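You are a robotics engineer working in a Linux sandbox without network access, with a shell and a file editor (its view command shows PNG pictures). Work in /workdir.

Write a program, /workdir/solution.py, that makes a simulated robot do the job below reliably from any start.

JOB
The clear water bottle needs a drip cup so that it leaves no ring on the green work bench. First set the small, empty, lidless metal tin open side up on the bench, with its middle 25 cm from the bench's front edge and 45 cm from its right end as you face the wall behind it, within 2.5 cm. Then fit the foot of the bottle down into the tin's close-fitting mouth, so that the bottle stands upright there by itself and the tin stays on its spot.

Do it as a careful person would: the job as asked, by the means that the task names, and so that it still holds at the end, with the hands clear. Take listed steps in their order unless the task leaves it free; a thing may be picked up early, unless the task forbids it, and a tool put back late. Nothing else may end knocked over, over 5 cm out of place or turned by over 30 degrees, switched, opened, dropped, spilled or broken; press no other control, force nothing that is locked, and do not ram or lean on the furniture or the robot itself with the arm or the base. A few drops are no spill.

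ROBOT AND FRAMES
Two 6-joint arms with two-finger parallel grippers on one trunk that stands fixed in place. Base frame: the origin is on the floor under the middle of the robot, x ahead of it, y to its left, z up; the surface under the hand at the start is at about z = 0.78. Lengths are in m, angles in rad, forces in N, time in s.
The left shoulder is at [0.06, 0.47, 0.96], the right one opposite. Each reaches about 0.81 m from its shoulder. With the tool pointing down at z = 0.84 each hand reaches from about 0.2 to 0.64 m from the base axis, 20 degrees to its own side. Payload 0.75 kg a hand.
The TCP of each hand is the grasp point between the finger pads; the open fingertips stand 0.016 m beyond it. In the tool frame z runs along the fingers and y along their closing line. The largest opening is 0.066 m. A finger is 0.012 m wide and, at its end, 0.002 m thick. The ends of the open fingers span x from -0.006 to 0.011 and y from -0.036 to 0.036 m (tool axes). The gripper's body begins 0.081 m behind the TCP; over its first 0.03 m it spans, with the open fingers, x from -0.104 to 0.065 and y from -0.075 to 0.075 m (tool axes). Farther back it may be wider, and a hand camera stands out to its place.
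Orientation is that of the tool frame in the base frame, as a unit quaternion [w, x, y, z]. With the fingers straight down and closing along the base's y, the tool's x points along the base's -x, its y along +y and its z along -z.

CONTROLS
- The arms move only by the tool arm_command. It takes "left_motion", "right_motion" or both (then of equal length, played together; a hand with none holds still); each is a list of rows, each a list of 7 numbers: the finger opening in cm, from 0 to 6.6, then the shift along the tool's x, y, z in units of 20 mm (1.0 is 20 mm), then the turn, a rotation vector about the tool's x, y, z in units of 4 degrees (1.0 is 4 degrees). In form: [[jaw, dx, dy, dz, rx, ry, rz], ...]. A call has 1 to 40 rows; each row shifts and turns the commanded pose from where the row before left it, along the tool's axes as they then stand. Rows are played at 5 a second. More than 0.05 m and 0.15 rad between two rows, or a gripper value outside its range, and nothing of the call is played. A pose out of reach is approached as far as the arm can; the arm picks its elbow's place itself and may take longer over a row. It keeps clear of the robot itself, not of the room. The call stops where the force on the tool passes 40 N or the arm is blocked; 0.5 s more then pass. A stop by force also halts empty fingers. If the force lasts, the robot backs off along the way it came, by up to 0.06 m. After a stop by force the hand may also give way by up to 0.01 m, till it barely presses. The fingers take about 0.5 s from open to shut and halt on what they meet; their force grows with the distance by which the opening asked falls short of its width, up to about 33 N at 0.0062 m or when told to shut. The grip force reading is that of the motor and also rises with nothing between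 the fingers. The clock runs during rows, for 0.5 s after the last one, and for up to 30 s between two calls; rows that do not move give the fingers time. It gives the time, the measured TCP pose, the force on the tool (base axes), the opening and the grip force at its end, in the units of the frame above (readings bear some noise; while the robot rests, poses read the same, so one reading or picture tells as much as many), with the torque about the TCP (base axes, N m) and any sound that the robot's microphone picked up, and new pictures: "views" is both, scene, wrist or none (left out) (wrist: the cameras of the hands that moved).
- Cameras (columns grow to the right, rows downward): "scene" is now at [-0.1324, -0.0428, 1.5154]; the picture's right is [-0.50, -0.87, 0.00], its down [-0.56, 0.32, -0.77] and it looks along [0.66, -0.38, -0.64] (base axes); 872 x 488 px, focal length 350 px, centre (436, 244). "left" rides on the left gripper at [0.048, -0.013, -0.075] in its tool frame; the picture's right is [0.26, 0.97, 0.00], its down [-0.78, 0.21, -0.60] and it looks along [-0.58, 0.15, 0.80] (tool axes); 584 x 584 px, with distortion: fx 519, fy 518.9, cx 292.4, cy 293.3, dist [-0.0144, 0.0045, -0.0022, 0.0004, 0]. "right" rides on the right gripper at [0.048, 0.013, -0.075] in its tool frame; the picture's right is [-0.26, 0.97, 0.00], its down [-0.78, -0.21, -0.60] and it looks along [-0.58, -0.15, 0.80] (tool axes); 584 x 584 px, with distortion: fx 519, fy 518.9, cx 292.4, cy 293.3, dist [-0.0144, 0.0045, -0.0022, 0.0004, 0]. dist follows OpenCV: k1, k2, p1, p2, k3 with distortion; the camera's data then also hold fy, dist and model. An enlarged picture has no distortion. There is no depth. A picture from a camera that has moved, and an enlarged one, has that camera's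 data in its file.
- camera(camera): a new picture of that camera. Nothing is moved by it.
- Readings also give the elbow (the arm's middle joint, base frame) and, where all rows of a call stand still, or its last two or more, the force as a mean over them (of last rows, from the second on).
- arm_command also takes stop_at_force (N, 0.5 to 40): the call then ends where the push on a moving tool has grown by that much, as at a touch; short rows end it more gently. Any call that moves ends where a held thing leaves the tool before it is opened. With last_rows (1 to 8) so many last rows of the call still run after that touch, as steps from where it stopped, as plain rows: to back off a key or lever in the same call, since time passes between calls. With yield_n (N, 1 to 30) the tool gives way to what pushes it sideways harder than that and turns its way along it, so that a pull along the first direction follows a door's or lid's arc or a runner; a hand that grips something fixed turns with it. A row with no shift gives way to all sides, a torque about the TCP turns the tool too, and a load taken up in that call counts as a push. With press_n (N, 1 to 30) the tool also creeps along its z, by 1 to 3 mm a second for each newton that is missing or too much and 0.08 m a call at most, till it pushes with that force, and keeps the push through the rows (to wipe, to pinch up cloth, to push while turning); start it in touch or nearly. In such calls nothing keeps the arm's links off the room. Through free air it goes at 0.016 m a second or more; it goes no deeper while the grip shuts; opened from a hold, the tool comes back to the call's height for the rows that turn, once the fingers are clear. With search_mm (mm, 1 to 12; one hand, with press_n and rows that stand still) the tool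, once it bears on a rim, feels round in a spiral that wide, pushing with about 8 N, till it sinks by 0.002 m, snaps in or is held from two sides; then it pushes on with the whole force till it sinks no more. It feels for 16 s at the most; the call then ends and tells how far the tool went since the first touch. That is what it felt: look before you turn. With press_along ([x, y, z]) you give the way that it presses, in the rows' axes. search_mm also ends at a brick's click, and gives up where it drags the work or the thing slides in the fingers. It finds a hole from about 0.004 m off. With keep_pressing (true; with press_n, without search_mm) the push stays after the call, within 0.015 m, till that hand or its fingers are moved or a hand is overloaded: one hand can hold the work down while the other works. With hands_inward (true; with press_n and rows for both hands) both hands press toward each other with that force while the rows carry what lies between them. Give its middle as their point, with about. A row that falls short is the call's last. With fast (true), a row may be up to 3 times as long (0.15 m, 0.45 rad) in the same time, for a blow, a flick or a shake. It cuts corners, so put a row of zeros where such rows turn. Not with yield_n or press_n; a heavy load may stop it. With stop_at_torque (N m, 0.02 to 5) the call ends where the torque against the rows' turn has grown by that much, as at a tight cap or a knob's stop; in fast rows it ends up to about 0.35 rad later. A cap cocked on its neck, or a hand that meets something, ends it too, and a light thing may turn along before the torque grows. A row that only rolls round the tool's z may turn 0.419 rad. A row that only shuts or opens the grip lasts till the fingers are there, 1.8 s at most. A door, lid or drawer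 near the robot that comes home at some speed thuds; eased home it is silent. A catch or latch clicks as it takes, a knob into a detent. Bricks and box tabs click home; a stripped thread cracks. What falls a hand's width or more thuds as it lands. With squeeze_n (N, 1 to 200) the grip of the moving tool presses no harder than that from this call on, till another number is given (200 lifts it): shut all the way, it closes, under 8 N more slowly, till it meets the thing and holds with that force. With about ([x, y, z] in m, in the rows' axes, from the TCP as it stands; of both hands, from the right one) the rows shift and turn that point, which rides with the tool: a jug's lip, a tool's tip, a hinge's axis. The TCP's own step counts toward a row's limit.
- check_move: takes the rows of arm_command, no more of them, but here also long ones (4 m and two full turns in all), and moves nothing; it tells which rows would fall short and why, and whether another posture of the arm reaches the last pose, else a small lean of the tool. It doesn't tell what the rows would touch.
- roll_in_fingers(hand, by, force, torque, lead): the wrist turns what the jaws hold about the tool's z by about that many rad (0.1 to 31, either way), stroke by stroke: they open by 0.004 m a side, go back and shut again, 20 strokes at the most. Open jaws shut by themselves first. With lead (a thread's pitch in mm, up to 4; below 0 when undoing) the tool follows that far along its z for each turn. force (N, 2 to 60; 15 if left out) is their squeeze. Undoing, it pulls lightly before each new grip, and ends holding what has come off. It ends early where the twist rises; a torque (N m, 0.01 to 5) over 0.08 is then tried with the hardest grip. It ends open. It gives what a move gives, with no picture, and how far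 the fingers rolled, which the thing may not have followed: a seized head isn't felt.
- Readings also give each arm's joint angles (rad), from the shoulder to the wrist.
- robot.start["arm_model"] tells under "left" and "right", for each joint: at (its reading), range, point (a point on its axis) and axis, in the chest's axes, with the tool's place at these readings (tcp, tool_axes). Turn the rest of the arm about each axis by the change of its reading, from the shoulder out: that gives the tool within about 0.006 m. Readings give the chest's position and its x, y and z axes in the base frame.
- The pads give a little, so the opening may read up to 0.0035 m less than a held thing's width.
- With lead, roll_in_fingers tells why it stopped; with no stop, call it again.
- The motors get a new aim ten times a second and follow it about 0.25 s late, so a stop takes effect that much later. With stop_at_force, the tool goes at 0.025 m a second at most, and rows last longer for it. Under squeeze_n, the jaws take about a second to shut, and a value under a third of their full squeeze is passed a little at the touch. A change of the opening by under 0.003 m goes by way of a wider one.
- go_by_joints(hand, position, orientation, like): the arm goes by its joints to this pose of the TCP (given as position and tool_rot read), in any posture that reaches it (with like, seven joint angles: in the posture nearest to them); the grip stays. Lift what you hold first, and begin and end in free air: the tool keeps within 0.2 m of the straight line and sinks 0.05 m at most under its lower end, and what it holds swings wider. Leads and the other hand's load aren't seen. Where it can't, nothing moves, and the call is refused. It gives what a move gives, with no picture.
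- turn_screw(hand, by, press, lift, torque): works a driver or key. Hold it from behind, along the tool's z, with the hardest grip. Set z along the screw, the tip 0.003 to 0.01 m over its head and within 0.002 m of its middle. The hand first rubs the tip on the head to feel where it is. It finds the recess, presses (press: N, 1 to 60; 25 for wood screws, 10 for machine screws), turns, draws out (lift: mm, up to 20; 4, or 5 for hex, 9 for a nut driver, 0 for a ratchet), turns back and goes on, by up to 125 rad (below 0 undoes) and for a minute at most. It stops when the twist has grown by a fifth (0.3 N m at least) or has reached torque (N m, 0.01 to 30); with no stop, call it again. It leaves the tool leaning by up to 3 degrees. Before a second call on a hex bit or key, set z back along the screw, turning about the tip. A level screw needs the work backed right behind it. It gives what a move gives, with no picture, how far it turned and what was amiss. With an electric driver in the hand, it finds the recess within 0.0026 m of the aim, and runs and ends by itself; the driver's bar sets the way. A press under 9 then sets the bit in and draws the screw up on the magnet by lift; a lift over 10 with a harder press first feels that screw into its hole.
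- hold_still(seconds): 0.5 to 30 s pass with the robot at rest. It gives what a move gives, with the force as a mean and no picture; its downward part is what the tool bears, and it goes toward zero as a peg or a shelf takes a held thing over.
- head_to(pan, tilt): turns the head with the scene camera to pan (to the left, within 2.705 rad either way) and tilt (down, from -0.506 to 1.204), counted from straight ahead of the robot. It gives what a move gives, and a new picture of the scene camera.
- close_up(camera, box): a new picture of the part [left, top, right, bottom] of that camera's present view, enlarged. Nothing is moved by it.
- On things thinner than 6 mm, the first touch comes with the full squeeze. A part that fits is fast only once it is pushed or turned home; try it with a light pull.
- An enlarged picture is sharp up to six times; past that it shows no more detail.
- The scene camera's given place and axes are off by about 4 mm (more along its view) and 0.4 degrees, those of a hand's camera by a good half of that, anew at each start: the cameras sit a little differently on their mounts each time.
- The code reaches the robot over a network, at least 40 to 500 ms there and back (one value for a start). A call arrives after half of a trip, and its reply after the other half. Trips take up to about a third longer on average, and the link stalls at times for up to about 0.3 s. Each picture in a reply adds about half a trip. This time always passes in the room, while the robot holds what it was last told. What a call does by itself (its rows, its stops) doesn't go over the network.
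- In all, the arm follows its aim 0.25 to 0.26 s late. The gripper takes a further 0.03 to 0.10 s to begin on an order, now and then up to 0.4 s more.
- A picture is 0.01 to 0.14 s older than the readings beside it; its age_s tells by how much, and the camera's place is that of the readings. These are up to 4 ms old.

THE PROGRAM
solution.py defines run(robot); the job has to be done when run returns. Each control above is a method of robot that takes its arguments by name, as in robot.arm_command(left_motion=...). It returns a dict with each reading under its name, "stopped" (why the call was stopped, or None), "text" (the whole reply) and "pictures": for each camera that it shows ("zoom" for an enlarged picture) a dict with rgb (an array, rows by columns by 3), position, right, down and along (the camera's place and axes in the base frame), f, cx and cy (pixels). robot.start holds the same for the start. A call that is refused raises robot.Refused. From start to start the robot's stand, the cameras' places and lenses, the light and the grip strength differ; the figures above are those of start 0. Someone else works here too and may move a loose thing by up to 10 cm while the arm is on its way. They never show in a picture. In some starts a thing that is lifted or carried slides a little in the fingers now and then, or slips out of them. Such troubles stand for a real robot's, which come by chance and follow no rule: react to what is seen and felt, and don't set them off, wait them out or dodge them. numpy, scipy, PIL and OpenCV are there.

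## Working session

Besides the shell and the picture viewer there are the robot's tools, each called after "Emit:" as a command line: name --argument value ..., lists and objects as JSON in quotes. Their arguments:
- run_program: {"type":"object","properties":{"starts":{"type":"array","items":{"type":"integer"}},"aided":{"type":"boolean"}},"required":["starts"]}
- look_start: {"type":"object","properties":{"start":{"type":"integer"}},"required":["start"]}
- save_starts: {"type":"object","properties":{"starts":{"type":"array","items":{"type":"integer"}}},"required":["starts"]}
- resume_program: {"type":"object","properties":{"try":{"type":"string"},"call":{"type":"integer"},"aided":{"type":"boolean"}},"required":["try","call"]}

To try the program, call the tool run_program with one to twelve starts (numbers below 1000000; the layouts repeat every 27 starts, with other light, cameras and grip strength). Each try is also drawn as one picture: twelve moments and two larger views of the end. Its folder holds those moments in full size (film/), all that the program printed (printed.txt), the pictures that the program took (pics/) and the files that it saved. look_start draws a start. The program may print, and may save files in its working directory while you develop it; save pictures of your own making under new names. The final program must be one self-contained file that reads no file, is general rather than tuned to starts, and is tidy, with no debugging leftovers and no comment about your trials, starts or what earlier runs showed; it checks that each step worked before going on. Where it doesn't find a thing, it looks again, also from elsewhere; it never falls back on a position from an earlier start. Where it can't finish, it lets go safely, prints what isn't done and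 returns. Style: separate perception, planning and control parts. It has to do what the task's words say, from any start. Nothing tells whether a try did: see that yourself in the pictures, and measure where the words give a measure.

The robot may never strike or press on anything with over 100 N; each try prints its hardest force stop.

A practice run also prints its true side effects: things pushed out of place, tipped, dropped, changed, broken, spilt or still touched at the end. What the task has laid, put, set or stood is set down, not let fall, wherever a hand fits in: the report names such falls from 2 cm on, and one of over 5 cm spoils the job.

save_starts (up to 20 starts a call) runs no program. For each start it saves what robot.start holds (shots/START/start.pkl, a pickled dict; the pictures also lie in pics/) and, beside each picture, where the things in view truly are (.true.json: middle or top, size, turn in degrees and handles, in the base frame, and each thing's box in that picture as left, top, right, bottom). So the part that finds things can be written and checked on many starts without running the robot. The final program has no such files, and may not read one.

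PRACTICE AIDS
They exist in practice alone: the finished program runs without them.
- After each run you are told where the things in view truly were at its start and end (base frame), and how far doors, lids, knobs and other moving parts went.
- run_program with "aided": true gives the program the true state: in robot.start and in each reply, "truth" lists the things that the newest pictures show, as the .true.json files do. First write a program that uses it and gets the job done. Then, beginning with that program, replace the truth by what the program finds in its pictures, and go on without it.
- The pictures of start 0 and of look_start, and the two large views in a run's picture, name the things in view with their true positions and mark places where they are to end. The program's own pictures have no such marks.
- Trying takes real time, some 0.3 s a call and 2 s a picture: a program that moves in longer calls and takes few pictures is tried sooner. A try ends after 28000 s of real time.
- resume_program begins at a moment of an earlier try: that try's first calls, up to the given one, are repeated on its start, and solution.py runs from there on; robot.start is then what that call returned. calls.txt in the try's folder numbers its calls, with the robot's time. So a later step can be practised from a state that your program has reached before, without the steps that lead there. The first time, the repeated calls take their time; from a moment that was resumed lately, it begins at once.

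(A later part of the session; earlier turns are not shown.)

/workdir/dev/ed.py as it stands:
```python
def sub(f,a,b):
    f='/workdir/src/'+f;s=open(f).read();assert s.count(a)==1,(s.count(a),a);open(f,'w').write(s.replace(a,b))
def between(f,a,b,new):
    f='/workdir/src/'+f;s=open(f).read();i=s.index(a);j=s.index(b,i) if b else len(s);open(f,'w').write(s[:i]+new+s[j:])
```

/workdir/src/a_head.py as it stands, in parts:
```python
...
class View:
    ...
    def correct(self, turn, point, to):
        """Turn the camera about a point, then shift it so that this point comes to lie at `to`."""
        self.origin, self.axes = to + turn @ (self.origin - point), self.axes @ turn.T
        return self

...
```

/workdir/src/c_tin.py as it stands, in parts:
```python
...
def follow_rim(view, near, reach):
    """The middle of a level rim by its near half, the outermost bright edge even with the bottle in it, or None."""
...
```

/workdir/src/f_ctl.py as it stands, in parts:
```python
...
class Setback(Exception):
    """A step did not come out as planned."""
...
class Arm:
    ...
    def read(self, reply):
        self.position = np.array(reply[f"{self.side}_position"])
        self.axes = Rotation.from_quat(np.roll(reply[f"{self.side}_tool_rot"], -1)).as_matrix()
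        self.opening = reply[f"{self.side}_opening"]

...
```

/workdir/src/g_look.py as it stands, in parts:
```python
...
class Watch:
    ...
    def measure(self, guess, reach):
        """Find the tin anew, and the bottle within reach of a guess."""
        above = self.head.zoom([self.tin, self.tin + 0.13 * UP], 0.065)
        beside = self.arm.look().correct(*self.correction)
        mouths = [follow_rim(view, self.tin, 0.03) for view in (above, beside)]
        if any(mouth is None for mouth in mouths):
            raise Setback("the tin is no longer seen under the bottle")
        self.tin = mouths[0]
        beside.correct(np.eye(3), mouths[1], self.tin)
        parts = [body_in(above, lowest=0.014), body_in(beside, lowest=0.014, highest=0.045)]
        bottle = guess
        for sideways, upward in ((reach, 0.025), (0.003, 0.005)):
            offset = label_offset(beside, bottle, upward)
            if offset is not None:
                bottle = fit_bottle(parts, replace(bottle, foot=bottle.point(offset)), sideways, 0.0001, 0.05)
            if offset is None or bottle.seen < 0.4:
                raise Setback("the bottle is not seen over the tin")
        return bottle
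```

```bash
cd /workdir && cat src/b_bench.py src/c_tin.py src/d_bottle.py src/d_fingers.py; cat dev/meas.py dev/ld.py; ls runs; nproc
```

```text
# ---------------------------------------------------------------- perception: the bench

MAP_CORNER = np.array([0.05, -0.95, BENCH_Z])
MAP_CELL = 0.002
MAP_SHAPE = (500, 900)


@dataclass
class Bench:
    """The top's front right corner and its directions to the back and to the left."""
    corner: np.ndarray
    back: np.ndarray
    left: np.ndarray

    def measures(self, point):
        """A point's distances from the front edge and from the right end."""
        return np.array([(point - self.corner) @ self.back, (point - self.corner) @ self.left])

    def place(self, from_front, from_right):
        return self.corner + from_front * self.back + from_right * self.left

    def holds(self, point):
        return bool(np.all(self.measures(point) > 0.01))


def green_top(view):
    """The map cells that show the bare green top. Its hue is taken from the picture itself."""
    rgb, seen = view.from_above(cv2.GaussianBlur(view.rgb, (0, 0), 0.8), MAP_CORNER, MAP_CELL, MAP_SHAPE)
    logs = np.log(rgb + 8)
    green = cv2.medianBlur(logs[..., 1] - 0.62 * logs[..., 0] - 0.38 * logs[..., 2], 5)
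    dull, vivid = np.percentile(green[seen], [30, 88])
    mask = seen & (green >= (dull + vivid) / 2)
    yellow = logs[..., 0] - logs[..., 2]
    mask &= yellow < np.median(yellow[mask]) + 0.3
    mask = cv2.morphologyEx(np.uint8(mask), cv2.MORPH_OPEN, np.ones((5, 5), np.uint8))
    count, labels, stats, _ = cv2.connectedComponentsWithStats(mask)
    return (labels == 1 + stats[1:, cv2.CC_STAT_AREA].argmax() if count > 1 else mask > 0), seen


def first_edge(mask, seen):
    """The line row = slope * column + offset along which the mask begins, or None."""
    rows = mask.argmax(axis=0)
    columns = np.flatnonzero((rows > 5) & seen[np.maximum(rows - 5, 0), np.arange(mask.shape[1])])
    if len(columns) < 60:
        return None
    rows = rows[columns] - 0.5
    votes = [(np.abs(rest - offset) < 1.5)
             for rest in (rows - slope * columns for slope in np.linspace(-0.3, 0.3, 61)) for offset in rest[::6]]
    on_line = max(votes, key=np.sum)
    for _ in range(3):
        if on_line.sum() < 60:
            return None
        line = np.polyfit(columns[on_line], rows[on_line], 1)
        on_line = np.abs(np.polyval(line, columns) - rows) < 1.5
    return line


def find_bench(view):
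    mask, seen = green_top(view)
    front, end = first_edge(mask, seen), first_edge(mask.T, seen.T)
    if front is None or end is None or abs(front[0] + end[0]) > 0.05:
        return None
    row, column = np.linalg.solve([[1, -front[0]], [-end[0], 1]], [front[1], end[1]])
    return Bench(MAP_CORNER + MAP_CELL * np.array([row, column, 0]), unit([1, -front[0], 0]), unit([-end[0], 1, 0]))



def bare_places(view, places, radius):
    """Those of the places around which the top is seen to be bare."""
    room = cv2.distanceTransform(cv2.medianBlur(np.uint8(green_top(view)[0]), 9), cv2.DIST_L2, 5) * MAP_CELL
    return [place for place in places if sample(room, (place - MAP_CORNER)[None, 1::-1] / MAP_CELL)[0] > radius]

# ---------------------------------------------------------------- perception: the tin

@dataclass
class Rim:
    """The tin's mouth: its middle, its axis and the share of it that was seen."""
    centre: np.ndarray
    axis: np.ndarray
    seen: float


def bright_lines(view, near):
    """How far each pixel stands out as part of a line as thin as the tin's bright rim."""
    grey = np.log(cv2.GaussianBlur(view.rgb.mean(axis=2), (0, 0), 0.8) + 20)
    width = 2 * int(np.clip(0.0012 * view.pixels_per_metre(near), 3, 7)) + 3
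    return cv2.morphologyEx(grey, cv2.MORPH_TOPHAT, cv2.getStructuringElement(cv2.MORPH_ELLIPSE, (width, width)))


def ring_candidates(view, lines, near, reach, doubt, count=3):
    """Likely rims as rings of pixels. `doubt` is how far (rad) the camera may be turned from its reading."""
    cell, half = 0.001, int(1.45 * TIN_RADIUS / 0.001)
    side = 2 * (int(reach / cell) + half) + 1
    corner = at_height(near - cell * (side // 2), near[2])
    spread = cv2.dilate(np.clip(lines - 0.04, 0, 0.15), np.ones((2, 2), np.uint8))
    flat = cv2.GaussianBlur(view.from_above(spread, corner, cell, (side, side))[0], (0, 0), 1.0)
    ahead = unit(level(near - view.origin))[:2]
    frame = np.array([ahead, [-ahead[1], ahead[0]]])
    ring = circle(np.zeros(3), UP, TIN_RADIUS / cell)[:, :2]
    found = []
    for width in 1 + doubt * np.linspace(-1.5, 1.5, 7 if doubt > 0.03 else 1):
        for depth in 1 + doubt * np.linspace(-2, 2, 7 if doubt > 0.03 else 1):
            for skew in doubt * np.linspace(-1, 1, 3 if doubt > 0.03 else 1):
                shape = width * ring @ np.array([[depth, 0], [skew, 1]]) @ frame
                template = np.zeros((2 * half + 1, 2 * half + 1), np.float32)
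                for scale, weight in ((1.2, -0.5), (0.8, -0.5), (1.0, 1.0)):
                    cv2.polylines(template, [np.int32(np.round(scale * shape[:, ::-1] + half))], True, weight)
                match = cv2.matchTemplate(flat, template / template.clip(0).sum(), cv2.TM_CCORR)
                for _ in range(count):
                    _, score, _, place = cv2.minMaxLoc(match)
                    found.append((score, shape + place[::-1] + half))
                    cv2.circle(match, place, 15, -1.0, -1)
    rings = []
    for _, shape in sorted(found, key=lambda item: -item[0]):
        if len(rings) < count and all(norm((shape - other).mean(axis=0)) > 8 for other in rings):
            rings.append(shape)
    return [view.project(corner + cell * np.c_[shape, np.zeros(len(shape))]) for shape in rings]


def outward_normals(pixels):
    along = np.roll(pixels, -1, axis=0) - np.roll(pixels, 1, axis=0)
    normals = along[:, ::-1] * [1, -1] / np.linalg.norm(along, axis=1, keepdims=True)
    return normals * np.sign(np.sum(normals * (pixels - pixels.mean(axis=0))))


def fit_circle(view, pixels, rim, z, doubt):
    """The pose of the rim, about level at height z, that passes through these pixels, and each pixel's miss (m)."""
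    rays = view.rays(pixels)

    def misses(x):
        axis = unit([x[3], x[4], 1])
        hits = view.origin + rays * ((x[:3] - view.origin) @ axis / (rays @ axis))[:, None]
        return np.linalg.norm(hits - x[:3], axis=1) - TIN_RADIUS

    x = least_squares(lambda x: np.r_[misses(x) / 0.0003, x[3:] / doubt, (x[2] - z) / doubt],
                      np.r_[rim.centre, rim.axis[:2] / rim.axis[2]], loss="soft_l1", x_scale=0.01).x
    return Rim(x[:3], unit([x[3], x[4], 1]), rim.seen), np.abs(misses(x))


def snap_rim(view, lines, ring, z, doubt):
    """Draw a rough ring of pixels onto the bright line nearby."""
    rim, _ = fit_circle(view, ring, Rim(view.on_plane(ring, z).mean(axis=0), UP, 0.0), z, doubt)
    for reach in (0.003, 0.0018, 0.0012):
        pixels = view.project(circle(rim.centre, rim.axis, TIN_RADIUS, 90))
        steps = np.linspace(-1, 1, 41) * max(reach * view.pixels_per_metre(rim.centre), 2.5)
        probes = pixels[:, None] + steps[:, None] * outward_normals(pixels)[:, None]
        values = gaussian_filter1d(sample(lines, probes), 0.7 / (steps[1] - steps[0]), axis=1, mode="nearest")
        peaks = probes[np.arange(len(pixels)), values.argmax(axis=1)]
        good = (values.max(axis=1) > np.maximum(values[:, 0], values[:, -1]) + 0.04) & view.shows(peaks)
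        if good.sum() < 15:
            return replace(rim, seen=0.0)
        rim, misses = fit_circle(view, peaks[good], rim, z, doubt)
        rim.seen = np.sum(misses < max(0.0005, 0.8 / view.pixels_per_metre(rim.centre))) / len(pixels)
    return rim


def find_rims(view, near, reach, doubt=0.01, least_seen=0.55):
    """Rims of the tin's size within `reach` of a point, the best first."""
    lines = bright_lines(view, near)
    rims = [snap_rim(view, lines, ring, near[2], doubt) for ring in ring_candidates(view, lines, near, reach, doubt)]
    slack = 0.03 + 2 * doubt * norm(level(near - view.origin))
    rims = [rim for rim in rims if rim.seen >= least_seen and abs(rim.centre[2] - near[2]) < slack
            and angle_between(rim.axis, UP) < 0.08 + 2 * doubt]
    return sorted(rims, key=lambda rim: -rim.seen)



def follow_rim(view, near, reach):
    """The middle of a level rim by its near half, the outermost bright edge even with the bottle in it, or None."""
    grey = np.log(cv2.GaussianBlur(view.rgb.mean(axis=2), (0, 0), 0.8) + 20)
    ring = circle(np.zeros(3), UP, RIM_OUTSIDE, 90)
    outward = outward_normals(view.project(near + ring))
    facing = ring @ unit(level(view.origin - near)) > -0.1 * RIM_OUTSIDE

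    def falls(centres, steps):
        pixels = view.project(centres[:, None] + ring[facing])
        outside = np.max([sample(grey, pixels + step * outward[facing]) for step in steps], axis=0)
        return np.tanh((sample(grey, pixels - 1.5 * outward[facing]) - outside) / 0.4)

    band = np.arange(1.5, 0.009 * view.pixels_per_metre(near), 1.5)
    for span, step in ((reach, 0.0005), (0.0008, 0.0001)):
        shifts = np.arange(-span, span, step)
        centres = near + np.stack(np.meshgrid(shifts, shifts, [0.0]), axis=-1).reshape(-1, 3)
        centres = centres[np.argsort(falls(centres, band[:1]).sum(axis=1))[-1000:]]
        scores = falls(centres, band)
        best = scores.sum(axis=1).argmax()
        near = centres[best]
    return near if np.mean(scores[best] > 0.2) > 0.55 else None

# ---------------------------------------------------------------- perception: the bottle

# The bottle's two convex parts, each as (radius, height above the foot).
BODY_PROFILE = ((0.027, 0.0), (0.030, 0.004), (0.0318, 0.012), (0.0322, 0.115), (0.0313, 0.138), (0.0125, 0.191))
SHOULDER_TOP = 0.175
CAP_PROFILE = ((CAP_RADIUS, BOTTLE_HEIGHT - CAP_HEIGHT), (CAP_RADIUS - 0.0005, BOTTLE_HEIGHT - 0.0005))

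# One part in one view: the image in which it stands out, and how many outline points between which heights count.
Part = namedtuple("Part", "view image profile count lowest highest")


@dataclass
class Bottle:
    """The middle of the bottle's foot, its axis and the share of its outline that was seen."""
    foot: np.ndarray
    axis: np.ndarray
    seen: float = 0.0

    def point(self, height):
        return self.foot + height * self.axis

    @property
    def cap(self):
        return self.point(CAP_MIDDLE)

    @property
    def tilt(self):
        return angle_between(self.axis, UP)


def paleness(view):
    return np.log(cv2.GaussianBlur(view.rgb[..., 1:].mean(axis=2), (0, 0), 0.8) + 40)


def yellowness(view):
    red, green, blue = np.moveaxis(cv2.GaussianBlur(view.rgb, (0, 0), 0.8), 2, 0)
    return np.maximum(np.minimum(red, green) - blue - 0.5 * np.abs(red - green), 0) / 150


def body_in(view, lowest=-np.inf, highest=SHOULDER_TOP):
    return Part(view, paleness(view), BODY_PROFILE, 160, lowest, highest)


def cap_in(view):
    return Part(view, yellowness(view), CAP_PROFILE, 50, -np.inf, np.inf)


def outline(view, bottle, profile, count):
    """Points on one part's silhouette, in space, with their outward normals in the picture."""
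    points = np.vstack([circle(bottle.point(height), bottle.axis, radius) for radius, height in profile])
    hull = cv2.convexHull(np.float32(view.project(points)), returnPoints=False)[:, 0]
    points = points[np.r_[hull, hull[0]]]
    lengths = np.r_[0, np.cumsum(np.linalg.norm(np.diff(points, axis=0), axis=1))]
    stations = np.linspace(0, lengths[-1], count, endpoint=False)
    points = np.column_stack([np.interp(stations, lengths, column) for column in points.T])
    return points, outward_normals(view.project(points))


def edges_near(view, image, points, normals, reach):
    """For each outline point, the strongest outward fall of the image within reach (m), and its size."""
    span = np.ceil(max(reach * view.pixels_per_metre(points.mean(axis=0)), 2.0)) + 3
    steps = np.arange(-span, span + 0.1, 0.25)
    probes = view.project(points)[:, None] + steps[:, None] * normals[:, None]
    falls = -gaussian_filter1d(sample(image, probes), 4.0, axis=1, order=1, mode="nearest") * 16
    falls[:, np.abs(steps) > span - 3] = 0
    falls[~view.shows(probes)] = 0
    return probes[np.arange(len(points)), falls.argmax(axis=1)], falls.max(axis=1)


def fit_bottle(parts, guess, reach, height_doubt, tilt_doubt):
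    """Draw a guessed bottle onto the edges of its parts, which may lie in different views."""
    bottle = guess

    def moved(x, points):
        return Rotation.from_rotvec(x[3:] @ cross_axes(bottle.axis)).apply(points - pivot) + pivot + x[:3]

    def misses(x):
        return np.concatenate([np.sum((view.project(moved(x, points)) - edges) * normals, axis=1)
                               / view.pixels_per_metre(pivot) for view, points, normals, edges in matches])

    def costs(x):
        foot, top = moved(x, np.array([bottle.foot, bottle.point(1.0)]))
        scaled = misses(x) / max(0.0004, reach / 8)
        return np.r_[np.sign(scaled) * np.sqrt(np.log1p(scaled ** 2)),
                     (foot[2] - guess.foot[2]) / height_doubt, (top - foot - guess.axis) / tilt_doubt]

    for reach in np.maximum(reach * np.array([1, 0.6, 0.3, 0.1, 0]), 0.0015):
        pivot = bottle.point(np.mean(parts[0].profile, axis=0)[1])
        matches, expected = [], 0
        for view, image, profile, count, lowest, highest in parts:
            points, normals = outline(view, bottle, profile, count)
            heights = (points - bottle.foot) @ bottle.axis
            wanted = view.shows(view.project(points)) & (lowest < heights) & (heights < highest)
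            edges, falls = edges_near(view, image, points, normals, reach)
            good = wanted & (falls > 0.08)
            matches.append((view, points[good], normals[good], edges[good]))
            expected += wanted.sum()
        if sum(len(match[1]) for match in matches) < 20:
            return replace(bottle, seen=0.0)
        x = least_squares(costs, np.zeros(5), x_scale=[0.002] * 3 + [0.02] * 2, max_nfev=40).x
        seen = np.sum(np.abs(misses(x)) < 0.001) / expected
        foot, top = moved(x, np.array([bottle.foot, bottle.point(1.0)]))
        bottle = Bottle(foot, top - foot, seen)
    return bottle


def yellow_spots(view, least_width):
    """Middle and width (pixels) of each compact yellow patch."""
    yellow, spots = yellowness(view), []
    for threshold in (0.3, 0.45, 0.2):
        mask = np.uint8(yellow > threshold)
        kernel = np.ones((max(3, int(least_width / 6)),) * 2, np.uint8)
        mask = cv2.morphologyEx(cv2.morphologyEx(mask, cv2.MORPH_CLOSE, kernel), cv2.MORPH_OPEN, kernel)
        for contour in cv2.findContours(mask, cv2.RETR_EXTERNAL, cv2.CHAIN_APPROX_NONE)[0]:
            middle, sides, _ = cv2.minAreaRect(contour)
            compact = cv2.contourArea(contour) > 0.35 * max(sides) ** 2
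            if compact and max(sides) > least_width and all(norm(middle - m) > w / 4 for m, w in spots):
                spots.append((np.array(middle), max(sides)))
    return spots


def find_cap(view, expected):
    """The bottle as told by its cap alone, in a near view from a hand, or None."""
    fits = []
    for middle, width in yellow_spots(view, 40):
        centre = view.origin + view.rays(middle) * view.focal * 2.1 * CAP_RADIUS / width
        if norm(centre - expected.cap) < 0.15:
            guess = Bottle(centre - CAP_MIDDLE * expected.axis, expected.axis)
            fits.append(fit_bottle([cap_in(view)], guess, 0.004, height_doubt=1.0, tilt_doubt=0.08))
    return max((fit for fit in fits if fit.seen > 0.7), key=lambda fit: fit.seen, default=None)


def find_standing_bottle(view, bench, doubt):
    fits = []
    for middle, width in yellow_spots(view, 6):
        cap = view.on_plane(middle, BENCH_Z + CAP_MIDDLE)
        if bench.holds(cap) and 1.4 < width / view.pixels_per_metre(cap) / CAP_RADIUS < 3.2:
            guess = Bottle(at_height(cap, BENCH_Z), UP)
            fits.append(fit_bottle([body_in(view), cap_in(view)], guess, 0.012, doubt / 10, doubt))
    return max((fit for fit in fits if fit.seen > 0.55), key=lambda fit: fit.seen, default=None)



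def greenness(view):
    red, green, blue = np.moveaxis(np.log(cv2.GaussianBlur(view.rgb, (0, 0), 1.0) + 30), 2, 0)
    return green - (red + blue) / 2


def label_offset(view, bottle, reach):
    """How much higher along the axis the label's lower edge is seen than this bottle has it, or None."""
    points = circle(bottle.point(LABEL_BOTTOM), bottle.axis, BOTTLE_RADIUS, 120)
    facing = (points - bottle.point(LABEL_BOTTOM)) @ unit(level(view.origin - bottle.foot)) > 0.6 * BOTTLE_RADIUS
    steps = np.arange(-reach, reach, 0.0001)
    values = sample(greenness(view), view.project(points[facing, None] + steps[:, None] * bottle.axis))
    rises = gaussian_filter1d(values, 4, axis=1, order=1, mode="nearest") * 10
    firsts = (rises > 0.6 * rises.max(axis=1, keepdims=True)).argmax(axis=1)
    offsets = steps[firsts[rises.max(axis=1) > 0.08]]
    return float(np.median(offsets)) if len(offsets) > facing.sum() / 2 else None


def find_label(view, near):
    """The middle of the label's lower edge, as told by the ends of its green band in a near and level view."""
    ahead = unit(level(near - view.origin))
    aside = np.cross(UP, ahead)
    green = greenness(view)
    mask = cv2.morphologyEx(np.uint8(green > np.median(green) + 0.18), cv2.MORPH_OPEN, np.ones((3, 3), np.uint8))
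    rays = view.rays(np.argwhere(mask)[:, ::-1])
    hits = view.origin + rays * norm(level(near - view.origin)) / (rays @ ahead)[:, None] - near
    rays = rays[(np.abs(hits @ aside) < BOTTLE_RADIUS + 0.02) & (np.abs(hits[:, 2]) < 0.03) & (rays[:, 2] > -0.05)]
    if len(rays) < 200:
        return None
    bearings = np.arctan2(rays @ aside, rays @ ahead)
    slopes = rays[:, 2] / np.linalg.norm(rays[:, :2], axis=1)
    ends = np.array([bearings.min(), bearings.max()])
    slope = np.mean([slopes[np.abs(bearings - end) < 0.01].min() for end in ends])
    way = np.cos(ends.mean()) * ahead + np.sin(ends.mean()) * aside + slope * UP
    middle = view.origin + way * BOTTLE_RADIUS / np.sin(np.ptp(ends) / 2)
    return middle if norm(middle - near) < 0.035 else None


# ---------------------------------------------------------------- perception: the fingers

# The line that bounds one open finger in its hand's camera, in the tool's frame.
FINGER_OUTLINE = np.array([[0.0154, 0.043, -0.016], [0.0076, 0.033, 0.016], [-0.0016, 0.033, 0.016],
                           [-0.0118, 0.0352, -0.016]])


def mount_error(view, position, axes):
    """How far a hand's camera sits from its given place, in the tool's frame, as told by the open fingers."""
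    channels = np.moveaxis(np.log(cv2.GaussianBlur(view.rgb, (0, 0), 1.5) + 20), 2, 0)
    edges = [np.linspace(a, b, 12)[1:-1] * [1, side, 1]
             for a, b in zip(FINGER_OUTLINE, FINGER_OUTLINE[1:]) for side in (-1, 1)]

    def contrast(edge, errors):
        pixels = view.project(position + (edge - errors[:, None]) @ axes.T)
        across = 2 * unit(pixels[0, -1] - pixels[0, 0])[::-1] * [1, -1]
        steps = [(sample(c, pixels + across) - sample(c, pixels - across)).clip(-0.3, 0.3) for c in channels]
        return np.sqrt(np.linalg.norm(np.median(steps, axis=2), axis=0))

    error = np.zeros(3)
    for step, count in ((0.0007, 21), (0.0002, 9)):
        errors = error + step * (np.indices((count,) * 3).reshape(3, -1).T - count // 2)
        error = errors[sum(contrast(edge, errors) for edge in edges).argmax()]
    return error
exec(open('/workdir/dev/ld.py').read())
class Fake:
    def __init__(s,v): s.v=v
    def zoom(s,*a): return s.v
    def look(s): return s.v
def cases(run):
    L=load(run);w=None
    for i,(n,wh,kw,r) in enumerate(L):
        if wh.endswith('tin_near/zoom'):
            v=pic(L,i);t=tr(r,'used-up');rr=find_rims(v,at_height(t['centre'],RIM_Z),.04,.01,.3)
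            if rr: tin=v.on_plane(v.project(rr[0].centre),RIM_Z)
        if wh.endswith('__init__/look'):
            rims=find_rims(pic(L,i),tin,.06,.1,.4)
            if not rims: continue
            w=Watch.__new__(Watch);w.tin=tin;w.correction=(turn_onto(rims[0].axis,UP),rims[0].centre,tin)
        if wh.endswith('measure/look'):
            r=L[i-1][3]
            if not(tr(r,'lid') and tr(r,'used-up')): r=L[i][3]
            mid=np.array(tr(r,'water bottle')['centre']);ax=unit(np.array(tr(r,'lid')['centre'])-mid) if tr(r,'lid') else UP;gap=mid-.1065*ax-at_height(tr(r,'used-up')['centre'],RIM_Z)
            w.head,w.arm=Fake(pic(L,i-1)),Fake(pic(L,i));yield i,w,gap,ax
if __name__=='__main__':
    rng=np.random.default_rng(1);show=[int(x) for x in sys.argv[2:]];E=[]
    for i,w,gap,ax in cases(sys.argv[1]):
        if show and i not in show: continue
        g=Bottle(w.tin+gap+rng.normal(0,.0015,3),unit(ax+rng.normal(0,.012,3)))
        try: b=w.measure(g,.006)
        except Setback as s: print(i,s);b=g
        E.append(np.r_[i,1e3*(b.foot-w.tin-gap),np.degrees(b.axis-ax)[:2],b.seen])
        if show:
            for k,v in enumerate((w.head.v,w.arm.v)):
                im=bgr(v);dots(im,v.project(outline(v,b,BODY_PROFILE,120)[0]),r=1.5);dots(im,v.project(circle(w.tin,UP,TIN_RADIUS,40)),(255,0,0),r=1.5);dots(im,v.project(circle(b.point(LABEL_BOTTOM),b.axis,.032,40)),(255,0,255),r=1.5)
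                if k==0: im=im[:,im.shape[1]//2-150:im.shape[1]//2+150]
                cv2.imwrite(f'/workdir/my/t{i}_{k}.png',im)
    E=np.array(E);print(len(E),'mean',E.mean(0)[1:].round(2),'std',E.std(0)[1:].round(2));bad=(np.abs(E[:,1:6]-np.median(E[:,1:6],0))>[2,2,2,1.5,1.5]).any(1);print(E[bad].round(1))
import glob,pickle,json,time,sys
for _f in sorted(glob.glob('/workdir/src/*.py')): exec(compile(open(_f).read(),_f,'exec'))
np.set_printoptions(precision=4, suppress=True, linewidth=170)
def shot(s):
    d=pickle.load(open(f'/workdir/shots/{s}/start.pkl','rb'));T={}
    for c in ['scene','left','right']:
        for t in json.load(open(f'/workdir/shots/{s}/pics/000_{c}.true.json'))['things']: T[t['name']]=t
    return d,T
def tr(r,n):
    for t in r.get('truth') or []:
        if n in t['name']: return t
def dots(im,px,col=(0,0,255),r=1):
    for p in px: cv2.circle(im,(int(round(p[0]*8)),int(round(p[1]*8))),int(r*8),col,-1,cv2.LINE_AA,3)
def bgr(v): return v.rgb[:,:,::-1].astype(np.uint8).copy()
def load(run):
    L=pickle.load(open(glob.glob(f'/workdir/runs/{run}*/log.pkl')[0],'rb'))
    for e in L:
        for p in e[3]['pictures'].values(): p['rgb']=cv2.imdecode(p['rgb'],1)
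    return L
def pic(L,i): return View(list(L[i][3]['pictures'].values())[0])
002_start1
004_start0
005_start0
006_start0
007_start0
008_start0
009_start0
010_start0
011_start0
012_start0
013_start0
014_start0
015_start0
016_start0
017_start0
018_start0
019_start0
020_start0
021_start0
022_start0
023_start0
024_start0
025_start0
026_start0
027_start0
028_start0
029_start0
030_start0
031_start0
032_start0
032_start1
032_start2
033_start1
2
```

View /workdir/start0/pics/000_scene.png

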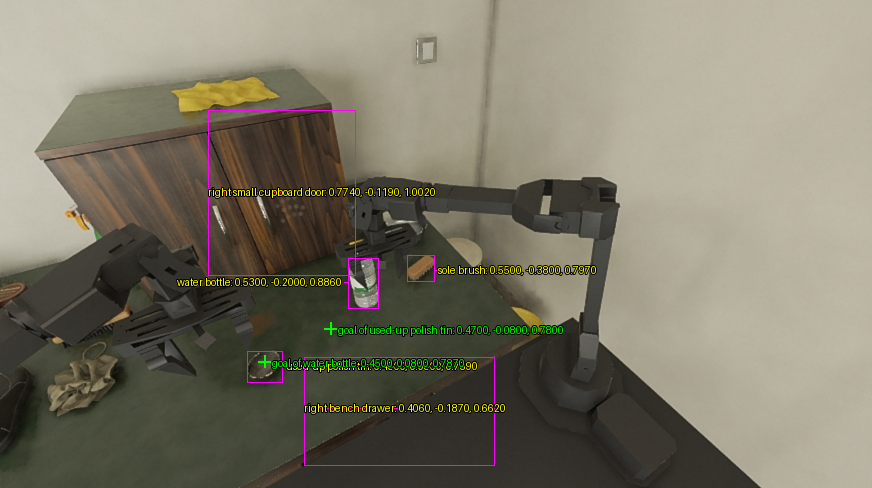

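```bash
cd /workdir && python3 - <<'E'
exec(open('dev/ed.py').read())
sub('g_look.py','''        mouths = [follow_rim(view, self.tin, 0.03) for view in (above, beside)]
        if any(mouth is None for mouth in mouths):
            raise Setback("the tin is no longer seen under the bottle")
        self.tin = mouths[0]
        beside.correct(np.eye(3), mouths[1], self.tin)
''','''        tin = follow_rim(above, self.tin, 0.03)
        if tin is None:
            raise Setback("the tin is no longer seen under the bottle")
        self.tin, mouth = tin, follow_rim(beside, tin, 0.005)
        if mouth is not None:
            beside.correct(np.eye(3), mouth, tin)
''')
E
for r in 032_start1 032_start2 031 030 029; do echo == $r; timeout 500 python3 dev/meas.py $r; done
```

```text
== 032_start1
30 mean [ 1.27  0.1   0.95 -1.49 -0.43  0.88] std [0.92 0.72 0.36 0.38 0.23 0.01]
[[87.   3.5  1.6  0.7 -2.1 -0.6  0.9]]
== 032_start2
13 mean [-0.37  0.58  0.4   0.76  0.12  0.77] std [0.49 0.39 0.43 0.66 0.21 0.03]
[[209.    0.7   0.4   1.   -0.4   0.3   0.8]]
== 031
== 030
== 029Traceback (most recent call last):
  File "/workdir/dev/meas.py", line 23, in <module>
    for i,w,gap,ax in cases(sys.argv[1]):
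                      ~~~~~^^^^^^^^^^^^^
  File "/workdir/dev/meas.py", line 20, in cases
    w.head,w.arm=Fake(pic(L,i-1)),Fake(pic(L,i));yield i,w,gap,ax
    ^^^^^^
AttributeError: 'NoneType' object has no attribute 'head' and no __dict__ for setting new attributes
Traceback (most recent call last):
  File "/workdir/dev/meas.py", line 23, in <module>
    for i,w,gap,ax in cases(sys.argv[1]):
                      ~~~~~^^^^^^^^^^^^^
  File "/workdir/dev/meas.py", line 20, in cases
    w.head,w.arm=Fake(pic(L,i-1)),Fake(pic(L,i));yield i,w,gap,ax
    ^^^^^^
AttributeError: 'NoneType' object has no attribute 'head' and no __dict__ for setting new attributes
/workdir/dev/meas.py:34: RuntimeWarning: Mean of empty slice.
  E=np.array(E);print(len(E),'mean',E.mean(0)[1:].round(2),'std',E.std(0)[1:].round(2));bad=(np.abs(E[:,1:6]-np.median(E[:,1:6],0))>[2,2,2,1.5,1.5]).any(1);print(E[bad].round(1))
numpy/_core/_methods.py:144: RuntimeWarning: invalid value encountered in scalar divide
  ret = ret.dtype.type(ret / rcount)
Traceback (most recent call last):
  File "/workdir/dev/meas.py", line 34, in <module>
    E=np.array(E);print(len(E),'mean',E.mean(0)[1:].round(2),'std',E.std(0)[1:].round(2));bad=(np.abs(E[:,1:6]-np.median(E[:,1:6],0))>[2,2,2,1.5,1.5]).any(1);print(E[bad].round(1))
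                                      ~~~~~~~~~^^^^
IndexError: invalid index to scalar variable.
```

```bash
cd /workdir && dev/tr 032_start1 | cut -c1-200 | head -150
```

```text
#1 MOVE 2.9 l park/park/move [0.3325 0.472 1.2126] open 0.066 0.1 F [1 -1 -7] 
#2 MOVE 6.7 r park/park/move [0.333 -0.4735 1.2119] open 0.066 0.2 F [0 1 -9] 
#3 TRUE __init__/face tin [0.45 0.18 0.789] 0 bottle [0.53 -0.1 0.886] 0 
#3 SEE find_bench [0.4671 0.0307 0.78 ]
#4 TRUE tin/views/zoom tin [0.45 0.18 0.789] 0 bottle [0.53 -0.1 0.886] 0 
#4 SEE find_rims [[0.4476 0.1893 0.7939] [0  -0.1] 0.94]
#5 TRUE tin/tin_near/zoom tin [0.45 0.18 0.789] 0 bottle [0.53 -0.1 0.886] 0 
#5 SEE find_rims [[0.4439 0.1877 0.7984] [0.3 -0.3] 1.0]
#6 TRUE bottle/views/zoom tin [0.45 0.18 0.789] 0 bottle [0.53 -0.1 0.886] 0 
#6 SEE find_standing_bottle [0.5193 -0.0911 0.7816] [0.4 -0.2] 0.97
#7 MOVE 14.0 l place_tin/move [0.3971 0.224 0.9172] open 0.066 0.1 F [-6 6 3] 
#8 MOVE 15.6 l place_tin/move [0.4209 0.2051 0.855] open 0.066 0.1 F [-10 8 4] 
#9 TRUE place_tin/look tin [0.45 0.18 0.789] 0 bottle [0.53 -0.1 0.886] 0 gap [80 -280 -19] [0 0]
#9 SEE find_rims [[0.448  0.1791 0.8067] [-1.4 1.2] 1.0]
#10 MOVE 18.6 l place_tin/settle/nudge [0.4635 0.2076 0.8341] open 0.066 0.2 F [-13 8 2] 
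#11 TRUE place_tin/look tin [0.45 0.18 0.789] 0 bottle [0.53 -0.1 0.886] 0 gap [80 -280 -19] [0 0]
#11 SEE find_rims [[0.4468 0.1809 0.8055] [-0.4 0.1] 0.46]
#12 MOVE 20.9 l place_tin/settle/nudge [0.4633 0.2103 0.8102] open 0.0399 0.1 F [2 -2 6] 
#13 MOVE 22.5 l place_tin/grip [0.4632 0.2107 0.8098] open 0.0034 33.2 F [3 -1 8] 
#14 MOVE 23.9 l place_tin/carry/glide [0.4598 0.2088 0.8117] open 0.0034 33.2 F [-1 0 -11] 
#15 MOVE 25.3 l place_tin/carry/settle/nudge [0.4606 0.2113 0.8117] open 0.0034 32.9 F [13 -9 -7] 
#16 MOVE 26.7 l place_tin/carry/settle/nudge [0.463 0.2118 0.8202] open 0.0034 32.8 F [10 -7 -8] 
#17 MOVE 30.9 l place_tin/carry/glide [0.49 0.0473 0.8199] open 0.0034 32.6 F [-16 16 2] 
#18 MOVE 32.7 l place_tin/carry/settle/nudge [0.4947 0.0487 0.8238] open 0.0034 32.4 F [-2 1 -6] 
#19 MOVE 34.1 l place_tin/carry/settle/nudge [0.4917 0.0468 0.822] open 0.0034 32.9 F [15 -15 -4] 
#20 MOVE 36.1 l place_tin/settle/nudge [0.4914 0.0456 0.8104] open 0.0034 32.8 F [-2 2 10] 
#21 MOVE 38.5 l place_tin/grip [0.4916 0.0454 0.8106] open 0.0405 0.2 F [7 -7 0] 
#22 MOVE 41.1 l place_tin/nudge [0.4881 0.0477 0.8381] open 0.0405 0.0 F [2 -3 -9] 
#23 MOVE 42.7 l park/park/grip [0.4882 0.0474 0.8392] open 0.066 0.0 F [5 -5 -8] 
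#24 MOVE 44.3 l park/park/move [0.4637 0.0715 0.9236] open 0.066 0.1 F [13 -13 -4] 
#25 MOVE 48.7 l park/park/move [0.3342 0.4727 1.2118] open 0.066 0.1 F [3 -0 -8] 
#26 TRUE tin/views/zoom tin [0.471 0.022 0.789] 0 bottle [0.53 -0.1 0.886] 0 
#26 SEE find_rims [[0.4714 0.031  0.7904] [0  -0.1] 0.92]
#27 TRUE tin/tin_near/zoom tin [0.471 0.022 0.789] 0 bottle [0.53 -0.1 0.886] 0 
#27 SEE find_rims [[0.4655 0.03  0.7973] [0.3 -0.3] 1.0]
#28 TRUE bottle/views/zoom tin [0.471 0.022 0.789] 0 bottle [0.53 -0.1 0.886] 0 
#28 SEE find_standing_bottle [0.5194 -0.0911 0.7815] [0.4 -0.2] 0.96
#29 MOVE 54.8 l __init__/move [0.3897 0.1134 0.8902] open 0.066 0.1 F [-8 10 3] 
#30 MOVE 57.0 l __init__/settle/nudge [0.3888 0.1084 0.8488] open 0.066 0.0 F [1 -1 7] 
#31 TRUE __init__/look tin [0.471 0.022 0.789] 0 bottle [0.53 -0.1 0.886] 0 gap [59 -122 -19] [0 0]
#31 SEE find_rims [[0.4692 0.0235 0.8107] [-1.8 1.1] 0.86]
#32 MOVE 61.4 r take_bottle/move [0.4718 -0.1344 1.042] open 0.066 0.1 F [-10 -11 -3] 
#33 TRUE take_bottle/look tin [0.471 0.022 0.789] 0 bottle [0.53 -0.1 0.886] 0 gap [59 -122 -19] [0 0]
#33 SEE find_cap [0.5268 -0.1075 0.9839] [-1.1 0.4] 1.0
#34 MOVE 64.1 r take_bottle/settle/nudge [0.5009 -0.1222 1.0079] open 0.066 0.0 F [-12 -9 -1] 
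#35 MOVE 65.5 r take_bottle/settle/nudge [0.5041 -0.1254 1.008] open 0.066 0.0 F [9 9 3] 
#36 MOVE 66.9 r take_bottle/settle/nudge [0.5008 -0.1229 1.0054] open 0.066 0.1 F [12 8 3] 
#37 MOVE 68.3 r take_bottle/settle/nudge [0.5014 -0.1244 1.0051] open 0.066 0.0 F [8 8 -3] 
#38 TRUE take_bottle/look tin [0.471 0.022 0.789] 0 bottle [0.53 -0.1 0.886] 0 gap [59 -122 -19] [0 0]
#38 SEE find_cap [0.5274 -0.1075 0.9847] [-1.5 -0.2] 1.0
#39 MOVE 71.3 r take_bottle/settle/nudge [0.5276 -0.109 0.9809] open 0.066 0.0 F [-12 -10 0] 
#40 TRUE take_bottle/look tin [0.471 0.022 0.789] 0 bottle [0.53 -0.1 0.886] 0 gap [59 -122 -19] [0 0]
#40 SEE find_cap [0.5269 -0.108  0.9857] [3.4 3.3] 0.86
#41 MOVE 73.5 r take_bottle/grip [0.5282 -0.1086 0.9814] open 0.0282 33.3 F [-10 -9 0] 
#42 MOVE 74.9 r carry_bottle/carry/glide [0.5264 -0.1085 0.9906] open 0.0282 33.3 F [1 0 -14] 
#43 MOVE 76.2 r carry_bottle/carry/settle/nudge [0.5266 -0.108 0.9933] open 0.0282 32.7 F [6 4 -10] 
#44 MOVE 77.8 r carry_bottle/carry/settle/nudge [0.5264 -0.1068 1.0093] open 0.0282 33.6 F [7 5 -9] 
#45 MOVE 81.4 r carry_bottle/carry/glide [0.4719 0.0124 1.0111] open 0.0282 33.1 F [-14 -19 -8] 
#46 MOVE 82.8 r carry_bottle/carry/settle/nudge [0.4713 0.0133 1.0108] open 0.0282 33.1 F [-12 -15 -6] 
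#47 TRUE enter_mouth/remeasure/measure/zoom tin [0.471 0.022 0.789] 0 bottle [0.473 0.023 0.916] 2 gap [4 -0 12] [-1.1 0.6]
#48 TRUE enter_mouth/remeasure/measure/look tin [0.471 0.022 0.789] 0 bottle [0.473 0.023 0.916] 2 gap [4 -0 12] [-1.1 0.6]
#48 SEE find_rims [[0.4651 0.0301 0.7979] [0 -0] 0.62]
#48 SEE find_rims [[0.4648 0.0299 0.7982] [0 0] 0.56]
#48 SEE measure gap [5  -0.9 8.5] [-1  0.5] 0.87 guess [0.2 -1.3 13 ] tin [0.471 0.022 0.789] 0 bottle [0.473 0.023 0.916] 2 gap [4 -0 12] [-1.1 0.6]
#49 MOVE 85.9 r enter_mouth/nudge [0.4684 0.0135 1.0051] open 0.0282 33.3 F [15 18 -4] 
#50 TRUE enter_mouth/remeasure/measure/zoom tin [0.471 0.022 0.789] 0 bottle [0.468 0.024 0.91] 0 gap [-3 2 5] [0 0]
#51 TRUE enter_mouth/remeasure/measure/look tin [0.471 0.022 0.789] 0 bottle [0.468 0.024 0.91] 0 gap [-3 2 5] [0 0]
#51 SEE find_rims [[0.4651 0.0301 0.7979] [0 -0] 0.58]
#51 SEE find_rims [[0.4649 0.0298 0.7982] [0 0] 0.49]
#51 SEE measure gap [-3.4 0.8 2.5] [1.1 0 ] 0.82 guess [-2.4 1.5 2.8] tin [0.471 0.022 0.789] 0 bottle [0.468 0.024 0.91] 0 gap [-3 2 5] [0 0]
#52 MOVE 88.6 r enter_mouth/nudge [0.4665 0.0126 1.0047] open 0.0282 33.2 F [18 21 -3] 
#53 TRUE enter_mouth/remeasure/measure/zoom tin [0.471 0.022 0.789] 0 bottle [0.468 0.023 0.91] 1 gap [0 -0 6] [-1.7 0.6]
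#54 TRUE enter_mouth/remeasure/measure/look tin [0.471 0.022 0.789] 0 bottle [0.467 0.023 0.91] 1 gap [-2 -0 6] [-1.1 0.6]
#54 SEE find_rims [[0.4652 0.0301 0.7978] [0 -0] 0.61]
#54 SEE find_rims [[0.4651 0.0298 0.7981] [0 0] 0.5]
#54 SEE measure gap [-1.3 -0.6 2.6] [-0.2 0.2] 0.84 guess [-1.6 -1.1 2.1] tin [0.471 0.022 0.789] 0 bottle [0.467 0.023 0.91] 1 gap [-2 -0 6] [-1.1 0.6]
#55 MOVE 91.8 r enter_mouth/nudge [0.4691 0.0118 1.0019] open 0.0282 33.2 F [-7 -6 -2] 
#56 MOVE 93.7 r enter_mouth/press_together [0.4685 0.0096 0.9984] open 0.0282 32.9 F [-10 -12 0] 
#57 TRUE enter_mouth/remeasure/measure/zoom tin [0.471 0.022 0.789] 0 bottle [0.468 0.019 0.903] 1 gap [-3 -4 -1] [0 0.6]
#58 TRUE enter_mouth/remeasure/measure/look tin [0.471 0.022 0.789] 0 bottle [0.468 0.019 0.903] 1 gap [-3 -4 -1] [0 0.6]
#58 SEE find_rims [[0.465  0.0299 0.7978] [0 -0] 0.43]
#58 SEE find_rims [[0.4651 0.0294 0.7979] [0 0] 0.44]
#58 SEE measure gap [-1.9 -4.4 -4.9] [0.9 0.5] 0.83 guess [-2.3 -4.5 -3.6] tin [0.471 0.022 0.789] 0 bottle [0.468 0.019 0.903] 1 gap [-3 -4 -1] [0 0.6]
#59 MOVE 97.4 r enter_mouth/nudge [0.4683 0.0116 1.0027] open 0.0282 33.1 F [1 0 -15] 
#60 TRUE enter_mouth/remeasure/measure/zoom tin [0.47 0.021 0.789] 0 bottle [0.47 0.021 0.908] 1 gap [3 -2 4] [-1.7 1.1]
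#61 TRUE enter_mouth/remeasure/measure/look tin [0.47 0.021 0.789] 0 bottle [0.47 0.021 0.908] 1 gap [3 -2 4] [-1.7 1.1]
#61 SEE find_rims [[0.4642 0.0289 0.798 ] [0 -0] 0.6]
#61 SEE find_rims [[0.4638 0.0289 0.798 ] [0 0] 0.53]
#61 SEE measure gap [2  -1.4 0.9] [-0.5 0.6] 0.88 guess [1.2 -2.3 -0.8] tin [0.47 0.021 0.789] 0 bottle [0.47 0.021 0.908] 1 gap [3 -2 4] [-1.7 1.1]
#62 MOVE 100.2 r enter_mouth/nudge [0.4677 0.0122 1.0078] open 0.0282 33.0 F [8 11 -8] 
#63 TRUE enter_mouth/remeasure/measure/zoom tin [0.47 0.021 0.789] 0 bottle [0.468 0.023 0.913] 1 gap [-1 2 9] [-0.6 0 ]
#64 TRUE enter_mouth/remeasure/measure/look tin [0.47 0.021 0.789] 0 bottle [0.469 0.023 0.913] 1 gap [1 2 9] [-1.1 0 ]
#64 SEE find_rims [[0.4642 0.0289 0.7979] [0 -0] 0.61]
#64 SEE find_rims [[0.4637 0.0289 0.7981] [0 0] 0.54]
#64 SEE measure gap [0.7 2.1 6 ] [-0.7 -0.3] 0.85 guess [-0.1 2.3 6 ] tin [0.47 0.021 0.789] 0 bottle [0.469 0.023 0.913] 1 gap [1 2 9] [-1.1 0 ]
#65 MOVE 103.3 r enter_mouth/nudge [0.4684 0.0116 1.0096] open 0.0282 32.6 F [-15 -16 -6] 
#66 TRUE enter_mouth/remeasure/measure/zoom tin [0.47 0.021 0.789] 0 bottle [0.469 0.023 0.914] 1 gap [0 3 10] [-0.6 -0.6]
#67 TRUE enter_mouth/remeasure/measure/look tin [0.47 0.021 0.789] 0 bottle [0.469 0.023 0.914] 1 gap [0 3 10] [-0.6 -0.6]
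#67 SEE find_rims [[0.4642 0.0289 0.798 ] [0 -0] 0.6]
#67 SEE find_rims [[0.4638 0.0288 0.7981] [0 0] 0.53]
#67 SEE measure gap [0.1 2.6 7.3] [0.1 -0.7] 0.88 guess [0.3 2.5 7.8] tin [0.47 0.021 0.789] 0 bottle [0.469 0.023 0.914] 1 gap [0 3 10] [-0.6 -0.6]
#68 MOVE 106.3 r enter_mouth/nudge [0.4676 0.0109 1.0037] open 0.0282 33.3 F [3 2 2] 
#69 TRUE enter_mouth/remeasure/measure/zoom tin [0.47 0.021 0.789] 0 bottle [0.468 0.02 0.908] 1 gap [-1 -3 4] [-0.6 1.1]
#70 TRUE enter_mouth/remeasure/measure/look tin [0.47 0.021 0.789] 0 bottle [0.468 0.02 0.908] 1 gap [-1 -3 4] [-0.6 1.1]
#70 SEE find_rims [[0.464  0.0288 0.7983] [0 -0] 0.58]
#70 SEE find_rims [[0.4639 0.0286 0.7981] [0 0] 0.52]
#70 SEE measure gap [-1.9 -2.4 0.4] [0.8 0.5] 0.83 guess [-0.9 -2.3 1.1] tin [0.47 0.021 0.789] 0 bottle [0.468 0.02 0.908] 1 gap [-1 -3 4] [-0.6 1.1]
#71 MOVE 109.6 r enter_mouth/nudge [0.4653 0.0114 1.0006] open 0.0282 32.9 F [15 16 -6] 
#72 TRUE enter_mouth/remeasure/measure/zoom tin [0.47 0.021 0.789] 0 bottle [0.466 0.021 0.905] 1 gap [-3 -1 1] [-0.6 0.6]
#73 TRUE enter_mouth/remeasure/measure/look tin [0.47 0.021 0.789] 0 bottle [0.466 0.021 0.906] 1 gap [-3 -1 2] [-0.6 0.6]
#73 SEE find_rims [[0.4639 0.0288 0.7983] [0 -0] 0.59]
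#73 SEE find_rims [[0.4637 0.0289 0.7982] [0 0] 0.54]
#73 SEE measure gap [-1.8 -1.5 -1.8] [0.1 0.5] 0.83 guess [-2.7 -1  -2.8] tin [0.47 0.021 0.789] 0 bottle [0.466 0.021 0.906] 1 gap [-3 -1 2] [-0.6 0.6]
#74 MOVE 112.2 r enter_mouth/nudge [0.4672 0.0112 1.0066] open 0.0282 33.4 F [0 -0 -14] 
#75 TRUE enter_mouth/remeasure/measure/zoom tin [0.47 0.021 0.789] 0 bottle [0.468 0.022 0.912] 1 gap [-1 1 8] [-0.6 0 ]
#76 TRUE enter_mouth/remeasure/measure/look tin [0.47 0.021 0.789] 0 bottle [0.468 0.022 0.912] 1 gap [-1 1 8] [-0.6 0 ]
#76 SEE find_rims [[0.4639 0.0289 0.7983] [0 -0] 0.6]
#76 SEE find_rims [[0.4639 0.0287 0.7981] [0 0] 0.53]
#76 SEE measure gap [-0.2 0  4.9] [-0.3 -0 ] 0.87 guess [-0.3 -0.5 4.2] tin [0.47 0.021 0.789] 0 bottle [0.468 0.022 0.912] 1 gap [-1 1 8] [-0.6 0 ]
#77 MOVE 115.6 r enter_mouth/nudge [0.4688 0.0114 1.0037] open 0.0282 32.6 F [-1 0 1] 
#78 MOVE 117.4 r enter_mouth/press_together [0.4664 0.009 0.9987] open 0.0282 32.7 F [-7 -8 3] 
#79 TRUE enter_mouth/remeasure/measure/zoom tin [0.47 0.021 0.79] 2 bottle [0.466 0.018 0.903] 1 gap [-4 -5 -2] [0 1.1]
#80 TRUE enter_mouth/remeasure/measure/look tin [0.47 0.021 0.79] 2 bottle [0.466 0.018 0.903] 1 gap [-4 -5 -2] [0 1.1]
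#80 SEE find_rims [[0.4638 0.0283 0.7985] [-0 -0] 0.37]
#80 SEE find_rims [[0.4547 0.034  0.8031] [-0 0] 0.42]
#80 SEE measure gap [0.8 -4.7 -8.8] [0.3 0.9] 0.74 guess [-4.6 -4  -3.1] tin [0.47 0.021 0.79] 2 bottle [0.466 0.018 0.903] 1 gap [-4 -5 -2] [0 1.1]
#81 MOVE 121.3 r enter_mouth/nudge [0.4653 0.0095 1.0051] open 0.0282 32.7 F [2 1 -14] 
#82 TRUE enter_mouth/remeasure/measure/zoom tin [0.467 0.018 0.789] 0 bottle [0.465 0.019 0.91] 1 gap [-2 -0 6] [0 0.6]
#83 TRUE enter_mouth/remeasure/measure/look tin [0.467 0.018 0.789] 0 bottle [0.465 0.019 0.91] 1 gap [-2 -0 6] [0 0.6]
#83 SEE find_rims [[0.4608 0.0256 0.7985] [0 -0] 0.6]
#83 SEE find_rims [[0.4605 0.0257 0.7983] [0 0] 0.53]
#83 SEE measure gap [-1.3 -0.6 2.9] [0.9 0.6] 0.78 guess [1  -1.4 -2.4] tin [0.467 0.018 0.789] 0 bottle [0.465 0.019 0.91] 1 gap [-2 -0 6] [0 0.6]
#84 MOVE 124.0 r enter_mouth/nudge [0.4646 0.0091 1.0031] open 0.0282 32.8 F [18 20 -3] 
#85 MOVE 125.8 r enter_mouth/press_together [0.4625 0.0071 0.9983] open 0.0282 33.4 F [-0 1 3] 
#86 TRUE enter_mouth/remeasure/measure/zoom tin [0.467 0.018 0.79] 2 bottle [0.462 0.016 0.903] 1 gap [-5 -4 -2] [0 1.1]
#87 TRUE enter_mouth/remeasure/measure/look tin [0.467 0.017 0.79] 2 bottle [0.462 0.016 0.903] 1 gap [-5 -3 -2] [0 1.1]
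#87 SEE find_rims [[0.4606 0.0253 0.7985] [-0 -0] 0.37]
#87 SEE find_rims [[0.4533 0.03  0.802 ] [-0 -0] 0.31]
#87 SEE measure gap [-0.5 -2.6 -8.5] [0.9 0.6] 0.64 guess [-3.3 -2.7 -3.9] tin [0.467 0.017 0.79] 2 bottle [0.462 0.016 0.903] 1 gap [-5 -3 -2] [0 1.1]
#88 MOVE 128.6 r put_bottle_down/carry_bottle/carry/glide [0.4565 0.0025 1.0106] open 0.0282 32.2 F [17 19 -4] 
#89 MOVE 130.2 r put_bottle_down/carry_bottle/carry/settle/nudge [0.4559 0.0034 1.0118] open 0.0282 33.2 F [-12 -15 -8] 
#90 MOVE 133.8 r put_bottle_down/carry_bottle/carry/glide [0.5247 -0.1087 1.0089] open 0.0282 33.2 F [17 14 -4] 
#91 MOVE 135.3 r put_bottle_down/carry_bottle/carry/settle/nudge [0.526 -0.1084 1.012] open 0.0282 32.6 F [-16 -13 -8] 
#92 MOVE 137.5 r put_bottle_down/settle/nudge [0.5265 -0.1079 0.9811] open 0.0282 32.8 F [5 2 7] 
#93 MOVE 138.9 r put_bottle_down/settle/nudge [0.5279 -0.1077 0.9811] open 0.0282 32.8 F [-14 -10 -3] 
#94 MOVE 140.3 r put_bottle_down/settle/nudge [0.5277 -0.1075 0.981] open 0.0282 33.0 F [-2 -2 2] 
#94 PRINT Looking again: the foot did not find the tins mouth.
#95 MOVE 142.1 l park/park/move [0.3536 0.1443 0.9331] open 0.066 0.2 F [10 -11 -5] 
#96 MOVE 146.1 l park/park/move [0.3265 0.4725 1.2181] open 0.066 0.0 F [-6 -2 -14] 
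#97 MOVE 148.5 r park/park/grip [0.5276 -0.1075 0.981] open 0.066 0.0 F [-2 -2 -1] 
```

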